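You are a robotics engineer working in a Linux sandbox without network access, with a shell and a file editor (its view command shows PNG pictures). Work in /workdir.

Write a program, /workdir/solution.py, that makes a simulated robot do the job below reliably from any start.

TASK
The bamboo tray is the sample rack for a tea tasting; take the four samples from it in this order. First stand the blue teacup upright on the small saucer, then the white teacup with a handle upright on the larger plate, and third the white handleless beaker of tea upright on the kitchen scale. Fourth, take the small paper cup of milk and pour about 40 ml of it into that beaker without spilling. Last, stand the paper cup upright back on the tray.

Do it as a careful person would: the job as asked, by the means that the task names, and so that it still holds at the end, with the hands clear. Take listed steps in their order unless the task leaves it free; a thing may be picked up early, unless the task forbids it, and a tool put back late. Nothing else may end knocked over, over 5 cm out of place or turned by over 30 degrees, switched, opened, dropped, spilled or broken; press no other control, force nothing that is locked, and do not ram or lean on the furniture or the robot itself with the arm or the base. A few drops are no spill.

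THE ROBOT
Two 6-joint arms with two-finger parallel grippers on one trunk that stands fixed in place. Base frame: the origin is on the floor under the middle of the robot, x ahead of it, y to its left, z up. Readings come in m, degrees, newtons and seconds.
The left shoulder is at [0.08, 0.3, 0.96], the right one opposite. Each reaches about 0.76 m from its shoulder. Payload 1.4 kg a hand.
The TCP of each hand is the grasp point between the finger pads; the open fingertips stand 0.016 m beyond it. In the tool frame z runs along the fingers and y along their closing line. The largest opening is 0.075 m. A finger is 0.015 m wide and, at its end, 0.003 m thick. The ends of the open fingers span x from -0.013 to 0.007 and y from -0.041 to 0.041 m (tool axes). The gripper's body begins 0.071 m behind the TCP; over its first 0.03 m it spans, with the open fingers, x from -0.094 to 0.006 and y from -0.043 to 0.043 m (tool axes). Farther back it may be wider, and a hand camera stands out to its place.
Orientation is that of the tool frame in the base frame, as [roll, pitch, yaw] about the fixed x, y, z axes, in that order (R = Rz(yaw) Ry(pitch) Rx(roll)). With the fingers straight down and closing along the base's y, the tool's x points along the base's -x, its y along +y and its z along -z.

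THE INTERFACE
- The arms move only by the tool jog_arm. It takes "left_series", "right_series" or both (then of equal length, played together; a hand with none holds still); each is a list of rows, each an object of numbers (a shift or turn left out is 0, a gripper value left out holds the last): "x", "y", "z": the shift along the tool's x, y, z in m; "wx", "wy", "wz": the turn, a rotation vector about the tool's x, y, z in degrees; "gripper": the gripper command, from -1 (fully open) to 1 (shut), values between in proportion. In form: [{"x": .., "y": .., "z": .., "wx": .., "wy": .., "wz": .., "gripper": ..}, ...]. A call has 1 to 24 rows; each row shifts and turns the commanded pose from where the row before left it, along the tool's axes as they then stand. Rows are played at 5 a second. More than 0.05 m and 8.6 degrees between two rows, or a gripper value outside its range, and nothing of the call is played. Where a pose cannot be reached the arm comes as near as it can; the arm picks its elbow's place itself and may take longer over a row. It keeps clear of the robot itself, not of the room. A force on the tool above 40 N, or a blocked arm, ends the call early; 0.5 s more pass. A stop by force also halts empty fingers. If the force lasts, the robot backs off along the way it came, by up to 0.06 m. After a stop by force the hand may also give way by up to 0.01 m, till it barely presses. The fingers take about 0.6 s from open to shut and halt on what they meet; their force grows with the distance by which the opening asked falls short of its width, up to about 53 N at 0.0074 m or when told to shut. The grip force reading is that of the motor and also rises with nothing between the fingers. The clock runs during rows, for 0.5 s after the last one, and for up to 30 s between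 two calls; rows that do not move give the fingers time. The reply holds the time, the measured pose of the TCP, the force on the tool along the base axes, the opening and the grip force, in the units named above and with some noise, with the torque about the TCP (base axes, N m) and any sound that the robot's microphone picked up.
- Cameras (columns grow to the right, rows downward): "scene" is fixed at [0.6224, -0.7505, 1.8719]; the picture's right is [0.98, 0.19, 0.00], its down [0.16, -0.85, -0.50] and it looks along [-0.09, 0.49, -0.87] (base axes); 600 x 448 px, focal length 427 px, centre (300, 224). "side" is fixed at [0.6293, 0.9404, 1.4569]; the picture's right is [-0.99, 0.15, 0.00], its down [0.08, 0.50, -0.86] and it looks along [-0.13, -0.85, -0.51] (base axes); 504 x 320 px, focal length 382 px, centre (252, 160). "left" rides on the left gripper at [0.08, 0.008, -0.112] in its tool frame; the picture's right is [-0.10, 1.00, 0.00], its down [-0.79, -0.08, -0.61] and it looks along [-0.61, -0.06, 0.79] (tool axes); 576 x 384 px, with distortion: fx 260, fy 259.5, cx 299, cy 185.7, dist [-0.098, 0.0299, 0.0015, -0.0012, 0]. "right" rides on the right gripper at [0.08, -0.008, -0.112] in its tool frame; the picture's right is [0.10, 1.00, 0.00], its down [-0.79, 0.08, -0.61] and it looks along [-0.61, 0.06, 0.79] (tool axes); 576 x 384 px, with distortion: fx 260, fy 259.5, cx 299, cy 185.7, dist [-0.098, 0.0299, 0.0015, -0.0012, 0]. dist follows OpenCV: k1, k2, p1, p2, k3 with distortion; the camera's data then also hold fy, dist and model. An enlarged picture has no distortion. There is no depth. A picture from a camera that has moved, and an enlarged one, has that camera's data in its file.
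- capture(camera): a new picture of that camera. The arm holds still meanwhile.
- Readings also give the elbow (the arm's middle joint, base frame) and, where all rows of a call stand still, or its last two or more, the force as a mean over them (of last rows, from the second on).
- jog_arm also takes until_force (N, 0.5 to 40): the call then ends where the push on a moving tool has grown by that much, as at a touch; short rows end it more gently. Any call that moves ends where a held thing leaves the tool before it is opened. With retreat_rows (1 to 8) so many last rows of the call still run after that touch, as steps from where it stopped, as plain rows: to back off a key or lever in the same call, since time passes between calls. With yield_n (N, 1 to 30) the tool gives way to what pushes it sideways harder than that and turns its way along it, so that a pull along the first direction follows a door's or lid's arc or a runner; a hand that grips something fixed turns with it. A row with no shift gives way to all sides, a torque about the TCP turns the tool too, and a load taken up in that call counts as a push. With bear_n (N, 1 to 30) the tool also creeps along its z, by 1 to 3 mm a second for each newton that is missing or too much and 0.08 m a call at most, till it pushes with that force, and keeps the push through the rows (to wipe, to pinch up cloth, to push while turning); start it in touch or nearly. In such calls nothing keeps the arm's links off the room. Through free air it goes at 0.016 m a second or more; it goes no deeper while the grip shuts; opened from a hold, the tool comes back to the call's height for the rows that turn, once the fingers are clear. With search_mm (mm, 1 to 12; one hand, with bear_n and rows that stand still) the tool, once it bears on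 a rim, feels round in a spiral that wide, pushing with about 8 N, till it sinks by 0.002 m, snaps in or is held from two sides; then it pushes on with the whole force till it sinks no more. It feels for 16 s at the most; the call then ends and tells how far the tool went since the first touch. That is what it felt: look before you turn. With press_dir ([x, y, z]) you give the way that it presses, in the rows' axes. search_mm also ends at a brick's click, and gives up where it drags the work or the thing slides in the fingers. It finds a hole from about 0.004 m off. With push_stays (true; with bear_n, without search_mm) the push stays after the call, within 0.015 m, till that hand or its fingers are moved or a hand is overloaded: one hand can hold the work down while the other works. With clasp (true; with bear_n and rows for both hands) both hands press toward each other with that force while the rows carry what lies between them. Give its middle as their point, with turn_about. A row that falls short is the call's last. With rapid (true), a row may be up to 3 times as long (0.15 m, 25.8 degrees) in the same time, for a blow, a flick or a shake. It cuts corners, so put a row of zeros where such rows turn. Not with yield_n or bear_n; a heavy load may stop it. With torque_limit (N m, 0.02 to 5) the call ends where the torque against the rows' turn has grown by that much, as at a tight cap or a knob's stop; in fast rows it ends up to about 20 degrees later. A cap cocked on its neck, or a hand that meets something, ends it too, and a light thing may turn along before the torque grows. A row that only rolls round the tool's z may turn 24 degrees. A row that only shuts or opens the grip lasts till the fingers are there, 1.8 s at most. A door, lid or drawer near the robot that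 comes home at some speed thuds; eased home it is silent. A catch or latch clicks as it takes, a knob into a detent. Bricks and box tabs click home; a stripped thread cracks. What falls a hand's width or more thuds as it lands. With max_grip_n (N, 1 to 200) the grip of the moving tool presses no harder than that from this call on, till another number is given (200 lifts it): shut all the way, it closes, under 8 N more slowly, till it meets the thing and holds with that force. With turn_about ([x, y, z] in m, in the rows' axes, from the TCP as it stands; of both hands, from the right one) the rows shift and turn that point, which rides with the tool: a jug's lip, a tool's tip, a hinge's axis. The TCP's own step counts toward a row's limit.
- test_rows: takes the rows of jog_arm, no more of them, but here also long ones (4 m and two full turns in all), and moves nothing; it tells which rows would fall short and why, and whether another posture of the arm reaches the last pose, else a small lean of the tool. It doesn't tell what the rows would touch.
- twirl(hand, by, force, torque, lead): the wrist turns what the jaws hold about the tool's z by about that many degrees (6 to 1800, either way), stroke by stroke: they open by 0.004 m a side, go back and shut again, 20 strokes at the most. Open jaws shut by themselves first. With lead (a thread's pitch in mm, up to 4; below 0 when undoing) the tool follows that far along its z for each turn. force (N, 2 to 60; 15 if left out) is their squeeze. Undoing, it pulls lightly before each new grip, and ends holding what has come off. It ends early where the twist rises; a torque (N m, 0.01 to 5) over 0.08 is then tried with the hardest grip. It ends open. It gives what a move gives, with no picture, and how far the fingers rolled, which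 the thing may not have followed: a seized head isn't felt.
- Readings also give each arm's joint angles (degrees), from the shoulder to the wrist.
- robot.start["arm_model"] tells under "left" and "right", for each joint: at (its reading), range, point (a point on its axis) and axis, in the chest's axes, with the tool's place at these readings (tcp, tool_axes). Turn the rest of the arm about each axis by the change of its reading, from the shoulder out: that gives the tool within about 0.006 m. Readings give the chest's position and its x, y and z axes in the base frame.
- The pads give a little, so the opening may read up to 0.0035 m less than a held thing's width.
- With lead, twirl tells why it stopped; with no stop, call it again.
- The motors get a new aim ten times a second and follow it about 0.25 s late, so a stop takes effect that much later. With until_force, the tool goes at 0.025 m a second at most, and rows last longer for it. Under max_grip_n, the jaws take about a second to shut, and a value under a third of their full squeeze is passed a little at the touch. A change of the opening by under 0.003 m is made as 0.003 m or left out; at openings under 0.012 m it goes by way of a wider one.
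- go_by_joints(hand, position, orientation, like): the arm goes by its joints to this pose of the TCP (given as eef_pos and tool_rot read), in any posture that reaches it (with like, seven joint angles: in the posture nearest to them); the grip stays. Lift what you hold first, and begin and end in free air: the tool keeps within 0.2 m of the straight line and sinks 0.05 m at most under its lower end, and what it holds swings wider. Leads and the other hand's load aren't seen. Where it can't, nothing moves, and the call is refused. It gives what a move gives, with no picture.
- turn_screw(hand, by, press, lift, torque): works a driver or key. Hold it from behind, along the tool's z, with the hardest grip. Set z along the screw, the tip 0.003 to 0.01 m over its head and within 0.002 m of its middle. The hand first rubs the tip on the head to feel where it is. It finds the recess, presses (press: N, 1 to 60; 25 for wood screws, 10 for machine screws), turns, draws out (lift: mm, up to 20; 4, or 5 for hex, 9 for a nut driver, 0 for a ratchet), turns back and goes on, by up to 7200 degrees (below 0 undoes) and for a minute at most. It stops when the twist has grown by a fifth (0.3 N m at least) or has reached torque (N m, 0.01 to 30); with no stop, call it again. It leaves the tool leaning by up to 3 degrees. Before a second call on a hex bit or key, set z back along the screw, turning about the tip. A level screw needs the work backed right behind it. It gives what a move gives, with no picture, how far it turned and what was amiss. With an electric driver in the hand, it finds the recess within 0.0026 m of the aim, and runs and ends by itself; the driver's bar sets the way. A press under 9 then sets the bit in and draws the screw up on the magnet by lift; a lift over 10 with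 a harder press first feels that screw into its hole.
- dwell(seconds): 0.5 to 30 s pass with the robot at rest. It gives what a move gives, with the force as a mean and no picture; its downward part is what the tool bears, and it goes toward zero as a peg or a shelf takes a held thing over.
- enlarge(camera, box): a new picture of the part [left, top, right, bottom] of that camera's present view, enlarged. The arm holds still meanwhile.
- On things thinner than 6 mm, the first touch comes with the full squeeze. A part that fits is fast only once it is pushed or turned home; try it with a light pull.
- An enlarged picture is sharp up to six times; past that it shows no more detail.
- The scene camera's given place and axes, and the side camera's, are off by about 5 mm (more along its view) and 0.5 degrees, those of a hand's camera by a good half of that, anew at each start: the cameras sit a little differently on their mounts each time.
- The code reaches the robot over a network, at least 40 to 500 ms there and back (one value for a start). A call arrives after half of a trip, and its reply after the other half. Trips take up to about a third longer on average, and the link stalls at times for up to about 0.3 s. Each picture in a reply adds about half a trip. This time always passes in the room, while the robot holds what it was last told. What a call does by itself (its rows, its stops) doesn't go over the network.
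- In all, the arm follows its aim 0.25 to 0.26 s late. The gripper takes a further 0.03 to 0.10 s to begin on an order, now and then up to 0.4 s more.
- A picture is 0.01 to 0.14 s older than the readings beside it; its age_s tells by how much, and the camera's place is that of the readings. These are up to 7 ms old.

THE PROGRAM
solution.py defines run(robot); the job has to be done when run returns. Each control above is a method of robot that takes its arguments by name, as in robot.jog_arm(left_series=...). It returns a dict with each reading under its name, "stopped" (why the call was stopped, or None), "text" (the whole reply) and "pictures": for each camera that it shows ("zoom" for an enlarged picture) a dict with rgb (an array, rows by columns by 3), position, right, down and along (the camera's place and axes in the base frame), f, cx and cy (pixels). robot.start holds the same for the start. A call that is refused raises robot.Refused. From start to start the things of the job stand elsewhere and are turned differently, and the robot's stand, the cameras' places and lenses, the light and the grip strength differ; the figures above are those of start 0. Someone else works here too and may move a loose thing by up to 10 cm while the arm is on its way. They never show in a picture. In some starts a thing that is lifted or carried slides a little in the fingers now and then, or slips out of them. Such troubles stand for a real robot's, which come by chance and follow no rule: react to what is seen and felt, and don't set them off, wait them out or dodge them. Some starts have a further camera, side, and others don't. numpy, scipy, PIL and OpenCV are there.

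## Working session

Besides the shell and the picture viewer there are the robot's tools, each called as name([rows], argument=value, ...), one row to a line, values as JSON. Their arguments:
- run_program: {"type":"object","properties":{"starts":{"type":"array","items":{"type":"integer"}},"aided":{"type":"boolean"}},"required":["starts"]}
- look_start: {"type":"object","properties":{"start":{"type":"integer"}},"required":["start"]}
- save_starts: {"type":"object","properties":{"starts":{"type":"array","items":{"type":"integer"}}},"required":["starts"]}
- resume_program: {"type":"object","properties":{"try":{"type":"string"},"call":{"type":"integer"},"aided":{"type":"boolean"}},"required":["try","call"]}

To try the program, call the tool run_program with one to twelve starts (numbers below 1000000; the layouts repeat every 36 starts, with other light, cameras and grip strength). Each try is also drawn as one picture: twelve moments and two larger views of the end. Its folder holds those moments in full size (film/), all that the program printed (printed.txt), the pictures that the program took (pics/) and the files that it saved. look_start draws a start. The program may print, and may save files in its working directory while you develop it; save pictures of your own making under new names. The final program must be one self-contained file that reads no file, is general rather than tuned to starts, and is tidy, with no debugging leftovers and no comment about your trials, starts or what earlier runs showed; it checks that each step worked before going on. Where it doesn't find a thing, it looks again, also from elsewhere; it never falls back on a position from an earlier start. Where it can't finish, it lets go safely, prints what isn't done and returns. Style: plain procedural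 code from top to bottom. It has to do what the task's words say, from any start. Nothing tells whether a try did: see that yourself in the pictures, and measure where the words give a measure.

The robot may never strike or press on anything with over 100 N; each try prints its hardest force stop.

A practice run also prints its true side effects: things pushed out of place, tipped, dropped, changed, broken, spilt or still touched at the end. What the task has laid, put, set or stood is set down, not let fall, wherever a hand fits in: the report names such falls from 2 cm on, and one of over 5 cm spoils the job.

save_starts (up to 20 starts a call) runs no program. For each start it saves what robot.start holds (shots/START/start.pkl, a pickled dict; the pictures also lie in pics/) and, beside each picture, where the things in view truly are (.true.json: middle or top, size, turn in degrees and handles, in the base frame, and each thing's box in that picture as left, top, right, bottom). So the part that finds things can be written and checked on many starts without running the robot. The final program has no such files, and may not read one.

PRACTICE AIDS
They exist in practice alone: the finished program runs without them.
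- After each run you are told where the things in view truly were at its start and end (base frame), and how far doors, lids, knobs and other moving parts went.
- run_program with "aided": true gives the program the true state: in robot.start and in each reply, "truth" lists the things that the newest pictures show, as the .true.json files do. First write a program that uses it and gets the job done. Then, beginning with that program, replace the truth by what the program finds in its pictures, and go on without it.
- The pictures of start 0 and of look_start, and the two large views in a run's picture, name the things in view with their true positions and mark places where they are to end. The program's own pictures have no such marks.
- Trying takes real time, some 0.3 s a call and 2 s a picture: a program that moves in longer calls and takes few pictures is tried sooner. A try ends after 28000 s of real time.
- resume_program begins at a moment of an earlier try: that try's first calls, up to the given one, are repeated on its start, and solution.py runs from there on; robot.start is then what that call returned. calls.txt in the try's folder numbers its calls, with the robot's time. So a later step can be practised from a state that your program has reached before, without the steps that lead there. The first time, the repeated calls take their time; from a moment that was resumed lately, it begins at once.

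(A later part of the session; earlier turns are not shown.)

```bash
cd /workdir; awk '/PICK paper/{f=1} f' runs/026_start109/log.txt | grep -E "hold|tip|PICK|PUT|shut" | cut -c1-190 | sed -n 1,52p; echo; awk '/PICK paper/{f=1} f' runs/026_start189/log.txt | grep -E "hold|tip [03]|PICK|PUT|shut" | cut -c1-150 | sed -n 1,70p
```

```text
[275 431s] PICK paper cup
[289 460s]  shut l room 54 p[ 491  138 1008] pitch 27 lag[1 1 6] r[-0.1 -1.   0.6] w6.9
[292 463s]  hold l room 57 p[ 490  140 1014] pitch 27 lag[ -4   2 -13] r[0.2 1.8 0.1] w6.0 cup[502 170 920] tilt 2.8 true[501 162 917] 4
[294 466s]  hold l room 60 p[ 488  142 1021] pitch 29 lag[-4  2 -8] r[-0.4  1.  -0.3] w5.7 cup[500 174 926] tilt 1.6 true[498 164 927] 3
[301 476s]  hold l room 62 p[ 511  149 1023] pitch 30 lag[ 3 -8 13] r[-1.5 -1.6 -0.6] w1.5 cup[513 185 929] tilt 2.2 true[518 171 914] 7
[312 491s]  hold l room 68 p[ 557  190 1030] pitch 28 lag[-6 -1 -7] r[0.2 1.3 0.2] w1.5 cup[557 223 935] tilt 3.8 true[563 212 918] 8
[322 504s]  hold l room 59 p[ 617  256 1032] pitch 23 lag[-2 -4  6] r[-0.6 -1.1 -0.1] w1.5 cup[623 289 937] tilt 1.5 true[627 277 922] 5
[335 521s]  hold l room 44 p[ 686  304 1035] pitch 22 lag[-5 -3  4] r[-0.7  0.1 -0.1] w1.5 cup[694 340 941] tilt 0.5 true[697 327 926] 5
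[339 531s]  tip 36.0 tw12 is 35.3 w1.5 room 42 lip[  2 -31  44] true lip[  9 -33  36] 32
[340 531s]  hold l room 42 p[ 686  345 1090] pitch 11 lag[-3 -2 -4] r[0.3 1.  0.4] w1.5 cup[695 324 992] tilt 32.7 true[700 331 960] 32
[345 540s]  tip 36.0 tw12 is 35.9 w1.5 room 46 lip[  0 -33  41] true lip[  4 -39  33] 35
[346 542s]  tip 44.6 tw12 is 44.6 w1.5 room 44 lip[ -4 -26  50] true lip[  0 -33  44] 43
[352 550s]  tip 51.7 tw12 is 51.4 w1.5 room 42 lip[ -4 -15  52] true lip[  1 -23  46] 49
[358 558s]  tip 57.7 tw12 is 57.0 w1.5 room 42 lip[ -3 -14  55] true lip[  1 -22  51] 54
[364 566s]  tip 63.5 tw12 is 62.9 w1.5 room 41 lip[ -3 -15  52] true lip[  2 -23  48] 59
[370 574s]  tip 70.1 tw12 is 69.5 w1.2 room 39 lip[ -2 -14  49] true lip[  3 -23  46] 66
[376 589s]  tip 0.0 tw12 is 0.6 w1.2 room 48 lip[ -2 -96  45] true lip[  1 -96  33] 3
[377 589s] PUT tray
[383 596s]  hold l room 46 p[ 683  307 1034] pitch 21 lag[-4  2  0] r[0.  0.7 0.2] w1.2 cup[692 342 940] tilt 0.4 true[692 330 928] 2
[394 610s]  hold l room 51 p[ 660  225 1032] pitch 22 lag[-1  1 -8] r[0.5 1.2 0. ] w1.2 cup[671 260 937] tilt 0.7 true[672 244 925] 2
[404 624s]  hold l room 55 p[ 631  151 1023] pitch 21 lag[  1   2 -10] r[0.7 1.4 0.3] w1.2 cup[645 185 927] tilt 0.6 true[645 172 916] 1
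[411 634s]  hold l room 58 p[ 591   79 1022] pitch 21 lag[  3   1 -10] r[0.8 1.3 0. ] w1.2 cup[606 111 926] tilt 0.9 true[607  98 916] 1
[417 642s]  hold l room 59 p[ 565   44 1023] pitch 21 lag[ 2 -1 -9] r[ 0.8  0.8 -0.1] w1.2 cup[582  75 927] tilt 0.8 true[583  61 916] 1
[438 676s] PICK paper cup
[454 708s]  shut l room 52 p[ 572   40 1008] pitch 27 lag[ 1 -1  8] r[ 0.  -1.5  0.3] w7.2
[456 709s]  hold l room 53 p[ 571   41 1017] pitch 27 lag[ -2   1 -10] r[0.  1.5 0.1] w5.7 cup[587  68 923] tilt 4.1 true[585  61 919] 5
[459 715s]  hold l room 50 p[ 570   41 1019] pitch 30 lag[-3  1  0] r[-0.1  0.5  0.1] w4.8 cup[591  71 927] tilt 4.7 true[588  62 921] 5
[469 728s]  hold l room 52 p[ 592  120 1018] pitch 35 lag[ -2  -3 -14] r[ 0.6  1.8 -0.1] w4.8 cup[605 152 926] tilt 0.6 true[605 140 922] 0
[478 741s]  hold l room 47 p[ 627  195 1027] pitch 35 lag[-4 -3 -2] r[-0.1  0.4  0.1] w4.8 cup[639 228 933] tilt 1.2 true[638 216 932] 0
[485 752s]  hold l room 18 p[ 667  268 1033] pitch 35 lag[-4 -4 -1] r[0.  0.4 0.1] w4.8 cup[677 301 939] tilt 0.7 true[677 290 937] 1
[492 766s]  tip 0.0 tw12 is 1.0 w4.8 room 2 lip[-11 -97  54] true lip[ -9 -92  52] 1
[492 766s] PUT BACK
[495 768s]  hold l room 12 p[ 670  308 1031] pitch 37 lag[ -2  -2 -17] r[-0.6  2.1  0.2] w4.8 cup[677 340 935] tilt 0.9 true[678 332 931] 2
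[502 778s]  hold l room 49 p[ 628  246 1029] pitch 36 lag[ -2  -1 -14] r[ 0.1  1.9 -0. ] w4.8 cup[636 280 935] tilt 0.5 true[637 271 932] 2
[516 796s]  hold l room 40 p[ 626  164 1029] pitch 36 lag[-2  1  2] r[-0.2  0.  -0.2] w4.8 cup[636 198 934] tilt 0.6 true[636 189 932] 1
[522 804s]  hold l room 37 p[ 625  145 1020] pitch 37 lag[-3  0 -3] r[0.2 0.7 0. ] w4.8 cup[633 178 925] tilt 0.7 true[634 168 923] 2
[536 827s] PICK paper cup
[555 864s]  shut l room 48 p[ 630  149 1009] pitch 28 lag[ 1  1 -1] r[ 0.6 -0.7  0.7] w7.5
[557 866s]  hold l room 49 p[ 629  149 1017] pitch 28 lag[ -3   1 -11] r[-0.   1.4  0.3] w5.4 cup[644 179 924] tilt 5.2 true[638 169 919] 8
[560 870s]  hold l room 44 p[ 628  149 1020] pitch 32 lag[-4  0 -1] r[-0.2  0.   0.1] w5.4 cup[637 182 928] tilt 1.7 true[634 170 926] 4
[567 881s]  hold l room 29 p[ 660  223 1028] pitch 34 lag[-5 -3 -2] r[0.  0.6 0.3] w5.4 cup[670 256 937] tilt 1.6 true[666 242 936] 2
[574 892s]  hold l room 8 p[ 683  302 1030] pitch 35 lag[-4 -5 -3] r[-0.3  0.6  0.4] w5.4 cup[696 334 939] tilt 3.1 true[692 320 936] 2
[578 899s]  tip 0.0 tw12 is 0.6 w5.4 room 3 lip[-18 -99  42] true lip[-19 -99  41] 2
[578 899s] PUT BACK
[581 901s]  hold l room 10 p[ 664  307 1030] pitch 39 lag[ -2  -3 -15] r[-0.3  2.2  0.2] w5.4 cup[670 341 938] tilt 1.9 true[670 326 936] 2
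[588 911s]  hold l room 48 p[ 623  249 1028] pitch 38 lag[ -4   1 -14] r[ 0.1  2.  -0.3] w5.1 cup[636 279 937] tilt 2.8 true[633 270 932] 3
[596 924s]  hold l room 23 p[ 624  164 1027] pitch 40 lag[-4  0 -2] r[-0.2  0.4 -0.2] w5.1 cup[636 197 938] tilt 2.1 true[634 186 934] 1
[600 930s]  hold l room 17 p[ 626  145 1017] pitch 41 lag[-4  1  0] r[-0.1  0.2 -0.3] w5.1 cup[636 177 928] tilt 0.8 true[635 166 924] 1
[614 953s] PICK paper cup
[633 990s]  shut l room 48 p[ 629  147 1014] pitch 27 lag[ 0 -2  4] r[-0.1 -1.1  0.2] w6.0
[636 992s]  hold l room 49 p[ 629  147 1024] pitch 27 lag[ -4   1 -12] r[0.  1.4 0.4] w6.0 cup[638 178 929] tilt 1.3 true[635 167 928] 5
[641 999s]  hold l room 47 p[ 629  146 1019] pitch 28 lag[-4 -1  1] r[-0.4  0.2  0.2] w6.0 cup[639 177 927] tilt 3.2 true[635 166 923] 4

[258 351s] PICK paper cup
[272 379s]  shut l room 58 p[ 505  176 1005] pitch 45 lag[0 4 6] r[ 0.2 -1.   0.2] w5.2
[277 384s]  hold l room 57 p[ 504  176 1013] pitch 45 lag[-4  1 -3] r[-0.6  0.9  0.1] w5.0 cup[511 208 926] tilt 2.6 true[501 211 926] 2
[280 388s]  hold l room 53 p[ 503  176 1010] pitch 47 lag[-5  2 -8] r[ 0.3  1.  -0.3] w5.0 cup[507 210 923] tilt 0.5 true[498 211 924] 1
[287 397s]  hold l room 49 p[ 519  234 1022] pitch 47 lag[-4 -1 -6] r[ 0.1  1.1 -0.4] w5.0 cup[516 267 934] tilt 1.0 true[508 267 936] 1
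[295 407s]  hold l room 49 p[ 516  299 1024] pitch 47 lag[ -3  -2 -11] r[ 0.1  1.9 -0.5] w5.0 cup[505 331 938] tilt 2.3 true[500 331 938] 1
[303 416s]  hold l room 47 p[ 545  359 1040] pitch 44 lag[-4 -3 -6] r[-0.6  0.9 -0.6] w5.0 cup[533 390 954] tilt 0.3 true[526 389 954] 2
[311 428s]  tip 36.0 tw0 is 35.6 w5.0 room 57 lip[ 17 -28  42] true lip[ 16 -29  43] 36
[312 428s]  hold l room 57 p[ 538  405 1081] pitch 35 lag[  0   0 -14] r[-0.1  2.2 -0. ] w5.0 cup[554 387 990] tilt 35.7 true[531 407 967] 36
[316 435s]  tip 36.0 tw0 is 36.2 w5.0 room 53 lip[ 15 -29  42] true lip[ 14 -30  49] 36
[329 456s]  tip 0.0 tw0 is 1.3 w4.9 room 41 lip[ 49 -85  44] true lip[ 47 -83  51] 1
[330 456s] PUT tray
[332 457s]  hold l room 41 p[ 556  375 1043] pitch 46 lag[-2 -1 -3] r[-0.8  0.1 -0.1] w4.9 cup[541 403 956] tilt 1.6 true[534 404 959] 1
[343 470s]  hold l room 46 p[ 554  315 1039] pitch 45 lag[ 0  2 -9] r[-0.4  1.5  0.6] w4.8 cup[546 347 952] tilt 0.1 true[538 348 955] 2
[350 478s]  hold l room 52 p[ 552  251 1021] pitch 45 lag[-2  0 -9] r[-0.3  1.6  0.2] w4.8 cup[551 284 935] tilt 0.3 true[543 284 938] 1
[359 488s]  hold l room 55 p[ 561  189 1010] pitch 44 lag[-3  1  0] r[-0.3  0.6  0.3] w4.8 cup[568 221 924] tilt 1.8 true[558 222 926] 2
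[367 498s]  hold l room 49 p[ 570  122 1011] pitch 46 lag[-4  2 -3] r[-0.1  0.7  0.4] w4.8 cup[580 154 926] tilt 0.2 true[573 156 928] 0
[373 505s]  hold l room 45 p[ 573   91 1011] pitch 46 lag[-4  4 -3] r[-0.2  0.5  0.3] w4.8 cup[587 121 924] tilt 0.7 true[578 124 928] 0
[394 535s] PICK paper cup
[410 565s]  shut l room 50 p[ 580   88 1004] pitch 46 lag[ 3  2 -4] r[1.  0.2 0.2] w5.2
[412 567s]  hold l room 44 p[ 579   90 1016] pitch 45 lag[-2  2 -6] r[-0.2  1.2 -0. ] w4.8 cup[592 121 928] tilt 1.7 true[581 125 926] 3
[416 572s]  hold l room 40 p[ 580   91 1012] pitch 47 lag[-3  2 -2] r[-0.   0.7  0.1] w4.6 cup[590 122 925] tilt 1.3 true[581 125 924] 2
[427 584s]  hold l room 46 p[ 571  156 1010] pitch 48 lag[ -1  -3 -13] r[ 0.2  2.1 -0.7] w4.6 cup[575 190 923] tilt 0.5 true[566 189 923] 0
[436 595s]  hold l room 46 p[ 558  226 1020] pitch 48 lag[ -1  -1 -10] r[ 0.1  1.8 -0.7] w4.6 cup[558 260 931] tilt 0.4 true[547 258 934] 0
[444 604s]  hold l room 42 p[ 553  293 1033] pitch 48 lag[  0  -2 -10] r[-0.1  1.2 -0.6] w4.6 cup[545 325 945] tilt 1.6 true[537 323 947] 0
[452 613s]  hold l room 43 p[ 552  359 1040] pitch 46 lag[-3  0 -4] r[-0.5  0.9 -0.6] w4.6 cup[540 390 952] tilt 0.6 true[531 387 953] 2
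[459 624s]  tip 36.0 tw0 is 36.0 w4.6 room 54 lip[ 17 -29  42] true lip[ 14 -31  45] 36
[460 624s]  hold l room 54 p[ 537  404 1083] pitch 36 lag[  1   1 -14] r[-0.2  2.3 -0. ] w4.6 cup[554 387 992] tilt 35.9 true[530 406 971] 37
[464 630s]  tip 36.0 tw0 is 36.6 w4.6 room 51 lip[ 14 -29  41] true lip[ 13 -31  48] 37
[472 648s]  tip 0.0 tw0 is 1.3 w4.2 room 38 lip[ 49 -85  40] true lip[ 49 -81  45] 3
[473 648s] PUT tray
[475 650s]  hold l room 38 p[ 554  375 1039] pitch 48 lag[-1  0 -3] r[-0.7  0.3 -0. ] w4.2 cup[544 405 949] tilt 2.4 true[535 406 952] 3
[484 659s]  hold l room 37 p[ 551  314 1040] pitch 50 lag[ 0  2 -9] r[-0.4  1.6  0.4] w4.2 cup[544 347 951] tilt 0.7 true[536 348 956] 1
[492 669s]  hold l room 42 p[ 552  251 1026] pitch 50 lag[-1  2 -8] r[-0.1  1.5  0.3] w4.2 cup[552 285 937] tilt 0.2 true[544 287 941] 1
[503 681s]  hold l room 45 p[ 560  189 1013] pitch 50 lag[-1  2  1] r[-0.2  0.5  0.7] w4.2 cup[568 223 926] tilt 1.8 true[559 225 928] 2
[511 691s]  hold l room 36 p[ 571  121 1014] pitch 51 lag[-1  3 -1] r[-0.4  0.4  0.4] w4.2 cup[583 153 927] tilt 0.3 true[575 156 929] 0
[517 697s]  hold l room 24 p[ 576   89 1014] pitch 51 lag[ 0  4 -1] r[-0.1  0.4  0.4] w4.2 cup[590 120 927] tilt 0.3 true[583 123 929] 0
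[538 728s] PICK paper cup
[557 762s]  shut l room 50 p[ 579   93 1005] pitch 45 lag[ 2  3 -4] r[0.9 0.  0.6] w5.2
[561 766s]  hold l room 47 p[ 580   92 1014] pitch 45 lag[-3  2 -2] r[-0.2  0.9  0.1] w4.9 cup[593 123 927] tilt 2.9 true[581 126 925] 4
[563 768s]  hold l room 36 p[ 581   91 1013] pitch 47 lag[-2  1 -1] r[-0.3  0.3 -0. ] w4.9 cup[592 123 926] tilt 1.1 true[581 126 926] 2
[572 779s]  hold l room 45 p[ 567  165 1014] pitch 48 lag[ -2   0 -10] r[ 0.3  1.7 -0.5] w4.9 cup[571 198 927] tilt 0.2 true[561 198 927] 1
[579 788s]  hold l room 44 p[ 558  235 1024] pitch 48 lag[ 0 -2 -9] r[-0.2  1.4 -0.6] w4.4 cup[563 270 936] tilt 3.7 true[550 268 935] 5
[590 800s]  hold l room 33 p[ 550  302 1040] pitch 52 lag[-2 -1 -3] r[-0.3  0.2 -0.6] w4.4 cup[545 336 952] tilt 0.4 true[535 333 955] 2
[597 809s]  hold l room 31 p[ 551  371 1041] pitch 52 lag[-2 -1 -3] r[-0.4  0.7 -0.5] w4.4 cup[539 404 952] tilt 0.5 true[529 401 955] 2
[602 818s]  tip 36.0 tw0 is 35.9 w3.8 room 44 lip[ 17 -28  44] true lip[ 19 -25  47] 37
[603 818s]  hold l room 44 p[ 535  405 1086] pitch 40 lag[ -1   3 -14] r[-0.5  2.2  0.3] w3.8 cup[562 393 994] tilt 36.9 true[534 411 969] 37
[606 826s]  tip 0.0 tw0 is 2.2 w3.8 room 11 lip[ 50 -88  59] true lip[ 46 -87  63] 3
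[606 826s] PUT BACK
[614 833s]  hold l room 14 p[ 553  369 1036] pitch 60 lag[-2 -1 -8] r[-0.6  1.1  0.2] w3.8 cup[542 402 944] tilt 0.6 true[531 400 950] 0
[622 843s]  hold l room 24 p[ 520  318 1030] pitch 61 lag[-1  3 -8] r[-0.3  1.4  0.4] w3.8 cup[513 352 941] tilt 1.1 true[504 352 944] 1
[629 852s]  hold l room 27 p[ 521  260 1027] pitch 60 lag[ 0  2 -8] r[-0.3  1.3  0.4] w3.8 cup[523 294 937] tilt 0.2 true[513 294 940] 0
[638 862s]  hold l room 29 p[ 521  205 1020] pitch 60 lag[-5  4 -2] r[-0.   0.8  0.7] w3.8 cup[531 239 931] tilt 0.2 true[520 240 934] 0
[642 867s]  hold l room 31 p[ 522  189 1014] pitch 60 lag[-2  4 -1] r[-0.1  0.6  0.9] w3.8 cup[534 221 925] tilt 0.1 true[523 222 927] 0
[657 887s] PICK paper cup
[671 914s]  shut l room 57 p[ 528  190 1004] pitch 45 lag[2 2 5] r[ 0.2 -0.9  0.3] w5.6
[676 918s]  hold l room 56 p[ 528  190 1015] pitch 45 lag[-3  3 -1] r[-0.6  0.6  0.2] w5.4 cup[535 225 929] tilt 2.9 true[525 225 928] 3
[678 921s]  hold l room 52 p[ 528  189 1011] pitch 47 lag[-3  2 -4] r[ 0.1  0.6 -0.2] w5.4 cup[532 223 926] tilt 0.3 true[524 221 926] 1
[687 932s]  hold l room 50 p[ 531  253 1018] pitch 47 lag[ -1   1 -15] r[ 0.2  2.2 -0.4] w5.4 cup[528 289 932] tilt 0.8 true[519 285 933] 1
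[695 941s]  hold l room 48 p[ 524  313 1027] pitch 47 lag[-1 -1 -8] r[-0.3  1.3 -0.3] w5.3 cup[515 345 939] tilt 0.3 true[506 342 942] 0
[703 951s]  hold l room 40 p[ 558  375 1041] pitch 46 lag[-1 -1 -5] r[-0.5  0.3 -0.5] w5.3 cup[542 404 954] tilt 1.3 true[536 401 956] 1
[707 960s]  tip 36.0 tw0 is 35.3 w5.3 room 55 lip[ 17 -28  41] true lip[ 16 -31  44] 36
[708 960s]  hold l room 55 p[ 538  404 1080] pitch 36 lag[  0   1 -12] r[-0.2  1.9 -0.1] w5.3 cup[553 387 989] tilt 35.2 true[530 405 966] 36
[712 966s]  tip 36.0 tw0 is 35.9 w5.3 room 52 lip[ 15 -28  41] true lip[ 17 -28  46] 36
[720 983s]  tip 0.0 tw0 is 1.1 w4.6 room 40 lip[ 50 -84  45] true lip[ 55 -78  49] 4
[727 989s]  hold l room 39 p[ 557  376 1043] pitch 47 lag[-3  0 -3] r[-0.6  0.4  0.1] w4.3 cup[548 408 955] tilt 2.7 true[542 409 955] 4
[735 1001s]  tip 36.0 tw0 is 35.8 w4.3 room 48 lip[ 15 -29  45] true lip[ 18 -28  48] 35
[736 1001s]  hold l room 48 p[ 535  403 1085] pitch 38 lag[ -1   2 -11] r[0.1 1.8 0.1] w4.3 cup[550 386 995] tilt 36.0 true[533 408 970] 35
[742 1009s]  tip 36.0 tw0 is 36.2 w4.3 room 49 lip[ 16 -29  43] true lip[ 18 -28  48] 35
[750 1027s]  tip 0.0 tw0 is 1.2 w4.0 room 36 lip[ 49 -86  44] true lip[ 53 -82  47] 6
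```

```bash
cd /workdir && ls && wc -l p*.py dbg.py && cat build.sh && cat p1_base.py
```

```text
build.sh
c1.py
c10.py
c11.py
c2.py
c3.py
c4.py
c5.py
c6.py
c7.py
c8.py
c9.py
core.py
cstat.py
dbg.py
e1.py
ed.py
exp.py
lib.py
mont.py
mov.py
o_empty.py
o_move.py
o_noside.py
o_own.py
ocr0.py
ocr1.py
ocr2.py
old
ov.py
p1_base.py
p2_vision.py
p2b_display.py
p3_plan.py
p4_arm.py
p5_job.py
pics
pours.py
reach.py
runs
s1.py
s2.py
s3.py
s_a.txt
s_b.txt
seen.pkl
shots
sim.py
solution.py
start0
t1.py
tdet.py
tocr.py
tplan.py
tr.py
v
vis.py
vis2.py
x_reach.py
  109 p1_base.py
  338 p2_vision.py
   48 p2b_display.py
  308 p3_plan.py
  286 p4_arm.py
  315 p5_job.py
   12 pours.py
  116 dbg.py
 1532 total
cd /workdir; cat p1_base.py p2_vision.py p2b_display.py p3_plan.py p4_arm.py p5_job.py "$@" > solution.py; python3 -m pyflakes solution.py 2>/dev/null; python3 -c "import solution"
"""Serve a tea tasting: three cups go from the tray to their places, then 40 ml of milk into the beaker.

Every cup is carried by a pinch of its rim. A fixed camera finds the things, the hand's camera guides the
fingers, and the scale's display meters the milk. Lengths are in metres, and a pose is a 4 x 4 matrix.
"""
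import cv2
import numpy as np
from scipy.ndimage import map_coordinates
from scipy.spatial.transform import Rotation

UP = np.array([0.0, 0.0, 1.0])
COUNTER, FRONT_EDGE = .91, .31

# Round things as (radius, height) from foot to rim; flat things as half length, half width, corner radius, height.
TEACUP = [(.022, 0), (.022, .006), (.0255, .009), (.0325, .015), (.037, .022), (.040, .030), (.0415, .039),
          (.0425, .050), (.043, .061)]
PROFILE = {
    'blue teacup': TEACUP,
    'white teacup': TEACUP,
    'beaker': [(.040, 0), (.0435, .003), (.045, .009), (.0457, .040), (.0465, .0775)],
    'paper cup': [(.0266, 0), (.0374, .094), (.0392, .0965)],
    'saucer': [(.061, .0155)],
    'plate': [(.0992, .0195)],
}
SLAB = {'scale': (.085, .110, .020, .018), 'tray': (.181, .159, .030, .016)}
CUPS = ('blue teacup', 'beaker', 'white teacup', 'paper cup')
FLATS = ('plate', 'saucer', 'tray', 'scale')
THINGS = ('tray',) + CUPS + FLATS  # the tray twice: to tell where the cups are, and then with the cups masked out
HANDLE = np.array([[.052, 0, .052], [.062, 0, .049], [.066, 0, .040], [.061, 0, .030], [.050, 0, .024]])

# For what a cup may stand on: the height of its seat, and how far from the middle a cup may stand.
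SEAT = {'saucer': (.004, .012), 'plate': (.006, .035), 'scale': (.018, .040), 'tray': (.006, .100)}


# ---------------------------------------------------------------- geometry

def unit(v):
    return v / np.linalg.norm(v, axis=-1, keepdims=True)


def spin(vectors):
    vectors = np.asarray(vectors, float)
    return Rotation.from_rotvec(vectors.reshape(-1, 3)).as_matrix().reshape(vectors.shape + (3,))


def spin_about(axis, degrees):
    return spin(np.radians(degrees)[..., None] * np.eye(3)['xyz'.index(axis)])


def turn_of(R):
    return Rotation.from_matrix(R).as_rotvec()


def frame(position=(0, 0, 0), R=np.eye(3)):
    position = np.asarray(position, float)
    T = np.zeros(np.broadcast_shapes(position.shape[:-1], R.shape[:-2]) + (4, 4))
    T[..., :3, :3], T[..., :3, 3], T[..., 3, 3] = R, position, 1
    return T


def origin(T):
    return T[..., :3, 3]


def axes(T):
    return T[..., :3, :3]


def shifted(T, shift):
    return frame(origin(T) + shift, axes(T))


def apply(T, points):
    return points @ np.swapaxes(axes(T), -1, -2) + origin(T)[..., None, :]


def heading_of(v):
    return np.degrees(np.arctan2(v[..., 1], v[..., 0]))


def tilt_of(T):
    return np.degrees(np.arccos(np.clip(T[2, 2], -1, 1)))


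def apart(A, B):
    return np.linalg.norm((origin(A) - origin(B))[..., :2], axis=-1)


def angle_between(A, B):
    return np.degrees(np.linalg.norm(turn_of(axes(A).T @ axes(B))))


def upright(T):
    return frame(origin(T), spin_about('z', heading_of(T[:3, 0])))


def tool_axes(heading, pitch):
    """The tool pointing along a heading and so many degrees below level, with its fingers side by side."""
    return spin_about('z', heading) @ spin_about('y', pitch + 90)


def grid(*values):
    return [v.ravel() for v in np.meshgrid(*values, indexing='ij')]


def circle(count):
    angles = np.arange(count) * 2 * np.pi / count
    return np.column_stack([np.cos(angles), np.sin(angles), 0 * angles])
```

```bash
cd /workdir && cat p5_job.py
```

```text
# ---------------------------------------------------------------- picking and placing

def pick(robot, arms, things, name, goal, pour):
    """Pinch a cup's rim with the arm that suits best, and lift it."""
    things[name] = upright(things[name])
    cost, tool, arm = min(((*plan_pinch(arm, things, name, goal, pour), arm) for arm in arms), key=lambda plan: plan[0])
    if np.isinf(cost):
        raise RuntimeError(f'there is no way to take the {name} to the {goal}')
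    grip(robot, arm, .04)
    travel(robot, arm, things, over_rim(tool))
    make_sure(robot, arms, arm, things, name)
    if not align(robot, arm, things, name, .012, .7 if name == 'paper cup' else 2):
        arm.update(uncalibrated())
        raise RuntimeError(f'the {name} is not in front of the hand')
    if 'teacup' in name and not lies_on(things, goal, origin(things[name])):
        things[name] = turned_to_handle(hand_picture(robot, arm), things, name)
    cost, tool = plan_pinch(arm, things, name, goal, pour)
    if np.isinf(cost):
        raise RuntimeError(f"the {arm['side']} hand can't take the {name} to the {goal}")
    travel(robot, arm, things, over_rim(tool))
    move(robot, arm, shifted(tool, .025 * UP), .05, .003)
    if not align(robot, arm, things, name, .004):
        raise RuntimeError(f'the {name} is not under the fingers')
    move(robot, arm, tool, .04, .002)
    if hindered(arm):
        raise RuntimeError(f"the fingers have come down on the {name}'s rim")
    grip(robot, arm, 0, 25 if name == 'paper cup' else 200)
    arm['load'], arm['trail'], cup = name, [], things.pop(name)
    hand = pinch_of(np.linalg.inv(pose(arm)) @ cup)
    roll = axes(pose(arm)) @ axes(hand).T @ spin_about('x', -np.sign(hand[1, 3]) * HANG[name])
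    rolled = frame(origin(pose(arm)), roll @ axes(hand))
    arm['hold'] = arm['first_hold'] = np.linalg.inv(rolled) @ cup
    arm['trim'], arm['gap'] = .7 * nominal_trim(name), CARRY_GAP
    move(robot, arm, shifted(rolled, CARRY_GAP * UP), .03, [.006, .006, .003])
    check_hold(robot, arm)
    check_slide(arm)
    return arm


def step_to(robot, arm, foot):
    move(robot, arm, foot @ pinch_of(arm['hold']), .035, [.01, .01, .003])


def way_to(robot, arm, things, T):
    """The held cup's poses on a clear way to this pose of the tool; from a tight spot it first goes back as it came."""
    while True:
        here = pose(arm)
        righted = frame(origin(here), spin(np.cross((here @ arm['hold'])[:3, 2], UP)) @ axes(here))
        cost, route = plan_route(arm, things, righted, T)
        if np.isfinite(cost):
            return np.array([*route, T]) @ np.linalg.inv(pinch_of(arm['hold']))
        if not arm['trail']:
            raise RuntimeError(f"the {arm['load']} has no clear way")
        step_to(robot, arm, arm['trail'].pop())


def carry(robot, arms, arm, things, T):
    """Take the held cup to where this pose has it, upright and so low that it would come to no harm if it slipped."""
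    *feet, last = way_to(robot, arm, things, T)
    planned_gap = arm['gap']
    for step, foot in enumerate(feet):
        opening = width(arm)
        arm['trail'].append(shifted(foot, (arm['gap'] - planned_gap) * UP))
        step_to(robot, arm, arm['trail'][-1])
        if hindered(arm):
            arm['gap'] = HAND_GAP
        if step % 4 == 0 or hindered(arm) or abs(width(arm) - opening) > .0005:
            check_hold(robot, arm)
        if lies_on(things, 'tray', origin(foot)):
            check_slide(arm)
        if step % 2 == 1 and arm['gap'] == CARRY_GAP:
            pic, flats = fixed_picture(robot, arms, 'scene'), without(things, *CUPS)
            near = [name for name in flats if clearance({name: flats[name]}, origin(foot)[None]) < .2]
            if False in [in_place(pic, things, name) for name in near]:
                arm['gap'] = HAND_GAP
    move(robot, arm, last @ pinch_of(arm['hold']), .04, .004)


def let_go(robot, arm, things):
    """Open the fingers on a standing cup and draw them out upwards."""
    grip(robot, arm, .036)
    things[arm['load']] = upright(pose(arm) @ arm['hold'])
    arm['load'], arm['trim'] = None, nominal_trim(None)
    move(robot, arm, over_rim(pose(arm)), .05)


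def lower(robot, arm, tool):
    """Lower the held cup towards this pose of the tool until what lies under it bears it."""
    move(robot, arm, shifted(tool, .008 * UP), .04, .003)
    arm['trim'] = nominal_trim(None)
    move(robot, arm, tool, .025)
    for _ in range(12):
        before = origin(pose(arm))
        step = np.append(.6 * (origin(tool) - before)[:2].clip(-.003, .003), -.005)
        play(robot, arm, shifted(arm['command'], step)[None])
        here, press = origin(pose(arm)), pressing(arm)
        if before[2] - here[2] < .001 and press > (.008 if here[2] < tool[2, 3] + .006 else .018):
            play(robot, arm, shifted(arm['command'], (press - .003) * UP)[None])
            return
        if here[2] < tool[2, 3] - .02:
            break
    raise RuntimeError(f"nothing bears the {arm['load']}")


def over_seat(robot, arms, arm, things, seats, costs):
    """Carry the held cup to just above the best of these seats; gives the pose in which it is to stand there."""
    cost, tool = plan_put(arm, things, arm['load'], pinch_of(arm['hold']), seats, costs)
    if np.isinf(cost):
        raise RuntimeError(f"the {arm['load']}'s place is out of reach")
    foot = tool @ np.linalg.inv(pinch_of(arm['hold']))
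    carry(robot, arms, arm, things, skimming(arm, without(things, *CUPS), tool))
    return foot


def set_down(robot, arm, things, foot):
    """Stand the held cup in this pose, however it has slid in the fingers."""
    check_hold(robot, arm)
    lower(robot, arm, foot @ pinch_of(arm['hold']))
    let_go(robot, arm, things)


def put(robot, arms, arm, things, goal):
    """Stand the held cup on its goal; the small saucer needs a close look."""
    foot = over_seat(robot, arms, arm, things, *seats_on(arm, things, goal))
    make_sure(robot, arms, arm, things, goal)
    if goal == 'saucer':
        align(robot, arm, things, goal, .01)
    set_down(robot, arm, things, foot)


def put_back(robot, arms, arm, things):
    """Stand the held cup on the nearest free part of the tray."""
    recognise(fixed_picture(robot, arms, 'scene'), things, ['tray'])
    set_down(robot, arm, things, over_seat(robot, arms, arm, things, *spare_seats(arm, things)))


def clear_away(robot, arms, arm, things, last_resort):
    """Leave an arm empty and parked, whatever it was doing; as a last resort its cup is stood right where it is."""
    if holding(arm) and last_resort:
        foot = pose(arm) @ np.linalg.inv(pinch_of(arm['hold']))
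        set_down(robot, arm, things, shifted(foot, -headroom(arm, without(things, *CUPS), pose(arm)) * UP))
    elif holding(arm):
        put_back(robot, arms, arm, things)
    elif arm['load']:
        let_go(robot, arm, things)
    for _ in range(3):
        if clearance(things, apply(pose(arm), HAND[:, :3]), HAND[:, 3]) < .008:
            move(robot, arm, glide(arm, pose(arm), over_rim(pose(arm)), [.5])[0], .05)
    park(robot, arm, things)


# ---------------------------------------------------------------- pouring

MILK, ENOUGH = 41, 37  # grams: in 40 ml, and at which a further step would overshoot by more than is missing
READY_TILT = 36.
BLIND_TILT = 60.  # a cup that is a third full only begins to pour here


def milk_kept(tilt):
    """Millilitres that the paper cup holds at this tilt."""
    height, across = grid(np.linspace(.0045, .096, 92), np.linspace(-1, 1, 81))
    radius = np.interp(height, [0, .0965], [.026, .037])
    wet = (height - .0965) * np.cos(np.radians(tilt)) < (radius * across - .037) * np.sin(np.radians(tilt))
    return (2 * radius ** 2 * np.sqrt(1 - across ** 2) * wet).sum() * .025 * 1e3


def next_tilt(tilt, amount):
    """The tilt at which the paper cup holds so many millilitres less than at this one."""
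    tilts = np.arange(90, 29, -2)
    kept = [milk_kept(tilt) for tilt in tilts]
    return np.interp(np.interp(tilt, tilts[::-1], kept[::-1]) - amount, kept, tilts)


def wanting(milk):
    return milk['poured'] < ENOUGH and milk['tilt'] < 90


def glance(robot, arm, scale, camera):
    """What the display reads through this camera, or None."""
    display = apply(scale, DISPLAY).mean(0)
    if camera != arm['side']:
        return read_display(enlarged(robot, robot.start['pictures'][camera], camera, display, .09), scale)
    return read_display(as_true(arm, enlarged(robot, hand_picture(robot, arm), camera, display, .07)), scale)


def weigh(robot, arm, scale, milk, cameras, pouring_now=False):
    """Note the scale's reading once it is steady or a pour has to stop; False if no camera shows a likely one."""
    for camera in sorted(cameras, key=lambda camera: camera != milk['camera']):
        readings = []
        while len(readings) < 20:
            grams = glance(robot, arm, scale, camera)
            before = grams if milk['before'] is None else milk['before']
            if grams is None or not -5 < grams - before < 100:
                break
            readings.append(grams)
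            if readings[-3:] == [grams] * 3 or (pouring_now and grams - before >= ENOUGH):
                milk.update(before=before, poured=grams - before, camera=camera, known=not pouring_now)
                return True
            robot.dwell(seconds=.5)
    return False


def weigh_from_anywhere(robot, arms, things, milk):
    """Read the scale with the hands free; if no fixed camera shows its display, bring a hand's camera to it."""
    arm = min(arms, key=lambda arm: radius_of(arm, origin(things['scale'])))
    if weigh(robot, arm, things['scale'], milk, fixed_cameras(robot)):
        return
    for lookout in plan_lookouts(arm, things):
        travel(robot, arm, things, lookout)
        seen = weigh(robot, arm, things['scale'], milk, [arm['side']])
        park(robot, arm, things)
        if seen:
            return
    raise RuntimeError("the scale's display can't be read")


def beside_beaker(robot, arms, arm, things):
    """Carry the paper cup to the beaker; gives the heading and the twist for pouring."""
    cost, way = plan_pour(arm, things, pinch_of(arm['hold']))
    if np.isinf(cost):
        raise RuntimeError('the beaker is out of reach for pouring')
    carry(robot, arms, arm, things, pouring(things['beaker'], pinch_of(arm['hold']), *way, 0.))
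    return way


def tip(robot, arm, beaker, way, tilt, within=None):
    """Tip the paper cup about its lip, from the tilt that it has to this one."""
    start = tilt_of(pose(arm) @ arm['hold'])
    tilts = np.linspace(start, tilt, int(abs(tilt - start) / 18) + 2)
    *passed, last = pouring(beaker, pinch_of(arm['hold']), *way, tilts[1:])
    for tool in passed:
        move(robot, arm, tool, .04)
    move(robot, arm, last, .04, within)


def pour_by_steps(robot, arm, things, milk, way):
    """Tip the cup by steps, each too small to pour too much, until the scale shows enough or can't be read."""
    while wanting(milk):
        tilt, milk['known'] = next_tilt(milk['tilt'], max(.75 * (MILK - milk['poured']), 4.5)), False
        tip(robot, arm, things['beaker'], way, tilt)
        milk['tilt'] = tilt
        seen = weigh(robot, arm, things['scale'], milk, fixed_cameras(robot), True)
        if not seen and (tilt > BLIND_TILT or milk['poured'] > 2):
            robot.dwell(seconds=3)
            return


def pour_milk(robot, arms, arm, things, milk):
    """Pour, right the cup and read the scale, again if milk is wanting; ends early if the display is hidden."""
    for _ in range(4):
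        way = beside_beaker(robot, arms, arm, things)
        try:
            tip(robot, arm, things['beaker'], way, READY_TILT, .003)
            check_hold(robot, arm)
            check_slide(arm)
            make_sure(robot, arms, arm, things, 'beaker')
            align(robot, arm, things, 'beaker', .006)
            tip(robot, arm, things['beaker'], way, READY_TILT, .003)
            pour_by_steps(robot, arm, things, milk, way)
        finally:
            if holding(arm):
                tip(robot, arm, things['beaker'], way, 0.)
        if not (weigh(robot, arm, things['scale'], milk, fixed_cameras(robot)) and wanting(milk)):
            return


# ---------------------------------------------------------------- the job

JOB = (('blue teacup', 'saucer'), ('white teacup', 'plate'), ('beaker', 'scale'), ('paper cup', 'tray'))
TURNS = 18  # picks in all, with those that have to be done again


def stands_on(things, name, goal):
    return (name in things and goal in things
            and apart(things[name], frame(seat_of(things, goal))) < SEAT[goal][1] + .006)


def run(robot):
    arms = [new_arm(robot, side) for side in ('left', 'right')]
    milk = {'before': None, 'poured': 0, 'known': False, 'tilt': READY_TILT, 'camera': None}
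    things, lost, undone = {}, [], JOB
    for turn in range(TURNS + 4):
        try:
            for arm in arms:
                if turn:
                    clear_away(robot, arms, arm, things, turn > TURNS + 1)
                else:
                    wake(robot, arm)
            lost = survey(robot, arms, things, ('tray',) + CUPS + tuple(goal for _, goal in undone))
            if stands_on(things, 'beaker', 'scale') and not milk['known']:
                weigh_from_anywhere(robot, arms, things, milk)
            undone = [(name, goal) for name, goal in JOB
                      if not stands_on(things, name, goal) or (name == 'paper cup' and wanting(milk))]
            if not undone or turn >= TURNS:
                break
            name, goal = undone[0]
            if name in lost or goal in lost or 'tray' in lost:
                raise RuntimeError('not to be seen: ' + ', '.join(lost))
            pour = name == 'paper cup' and wanting(milk)
            arm = pick(robot, arms, things, name, goal, pour)
            if pour:
                pour_milk(robot, arms, arm, things, milk)
            put(robot, arms, arm, things, goal)
        except (RuntimeError, robot.Refused) as trouble:
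            print(f'Interrupted: {trouble}.')
    print(f"The scale gained {milk['poured']} g of milk.")
    for name, goal in JOB:
        if not stands_on(things, name, goal):
            print(f'Not done: the {name} is not in its place on the {goal}.')
        elif name in lost:
            print(f'Not checked: the {name} could not be seen on the {goal}.')
    if milk['poured'] < ENOUGH:
        print('Not done: the scale has not shown 40 ml of milk.')
```

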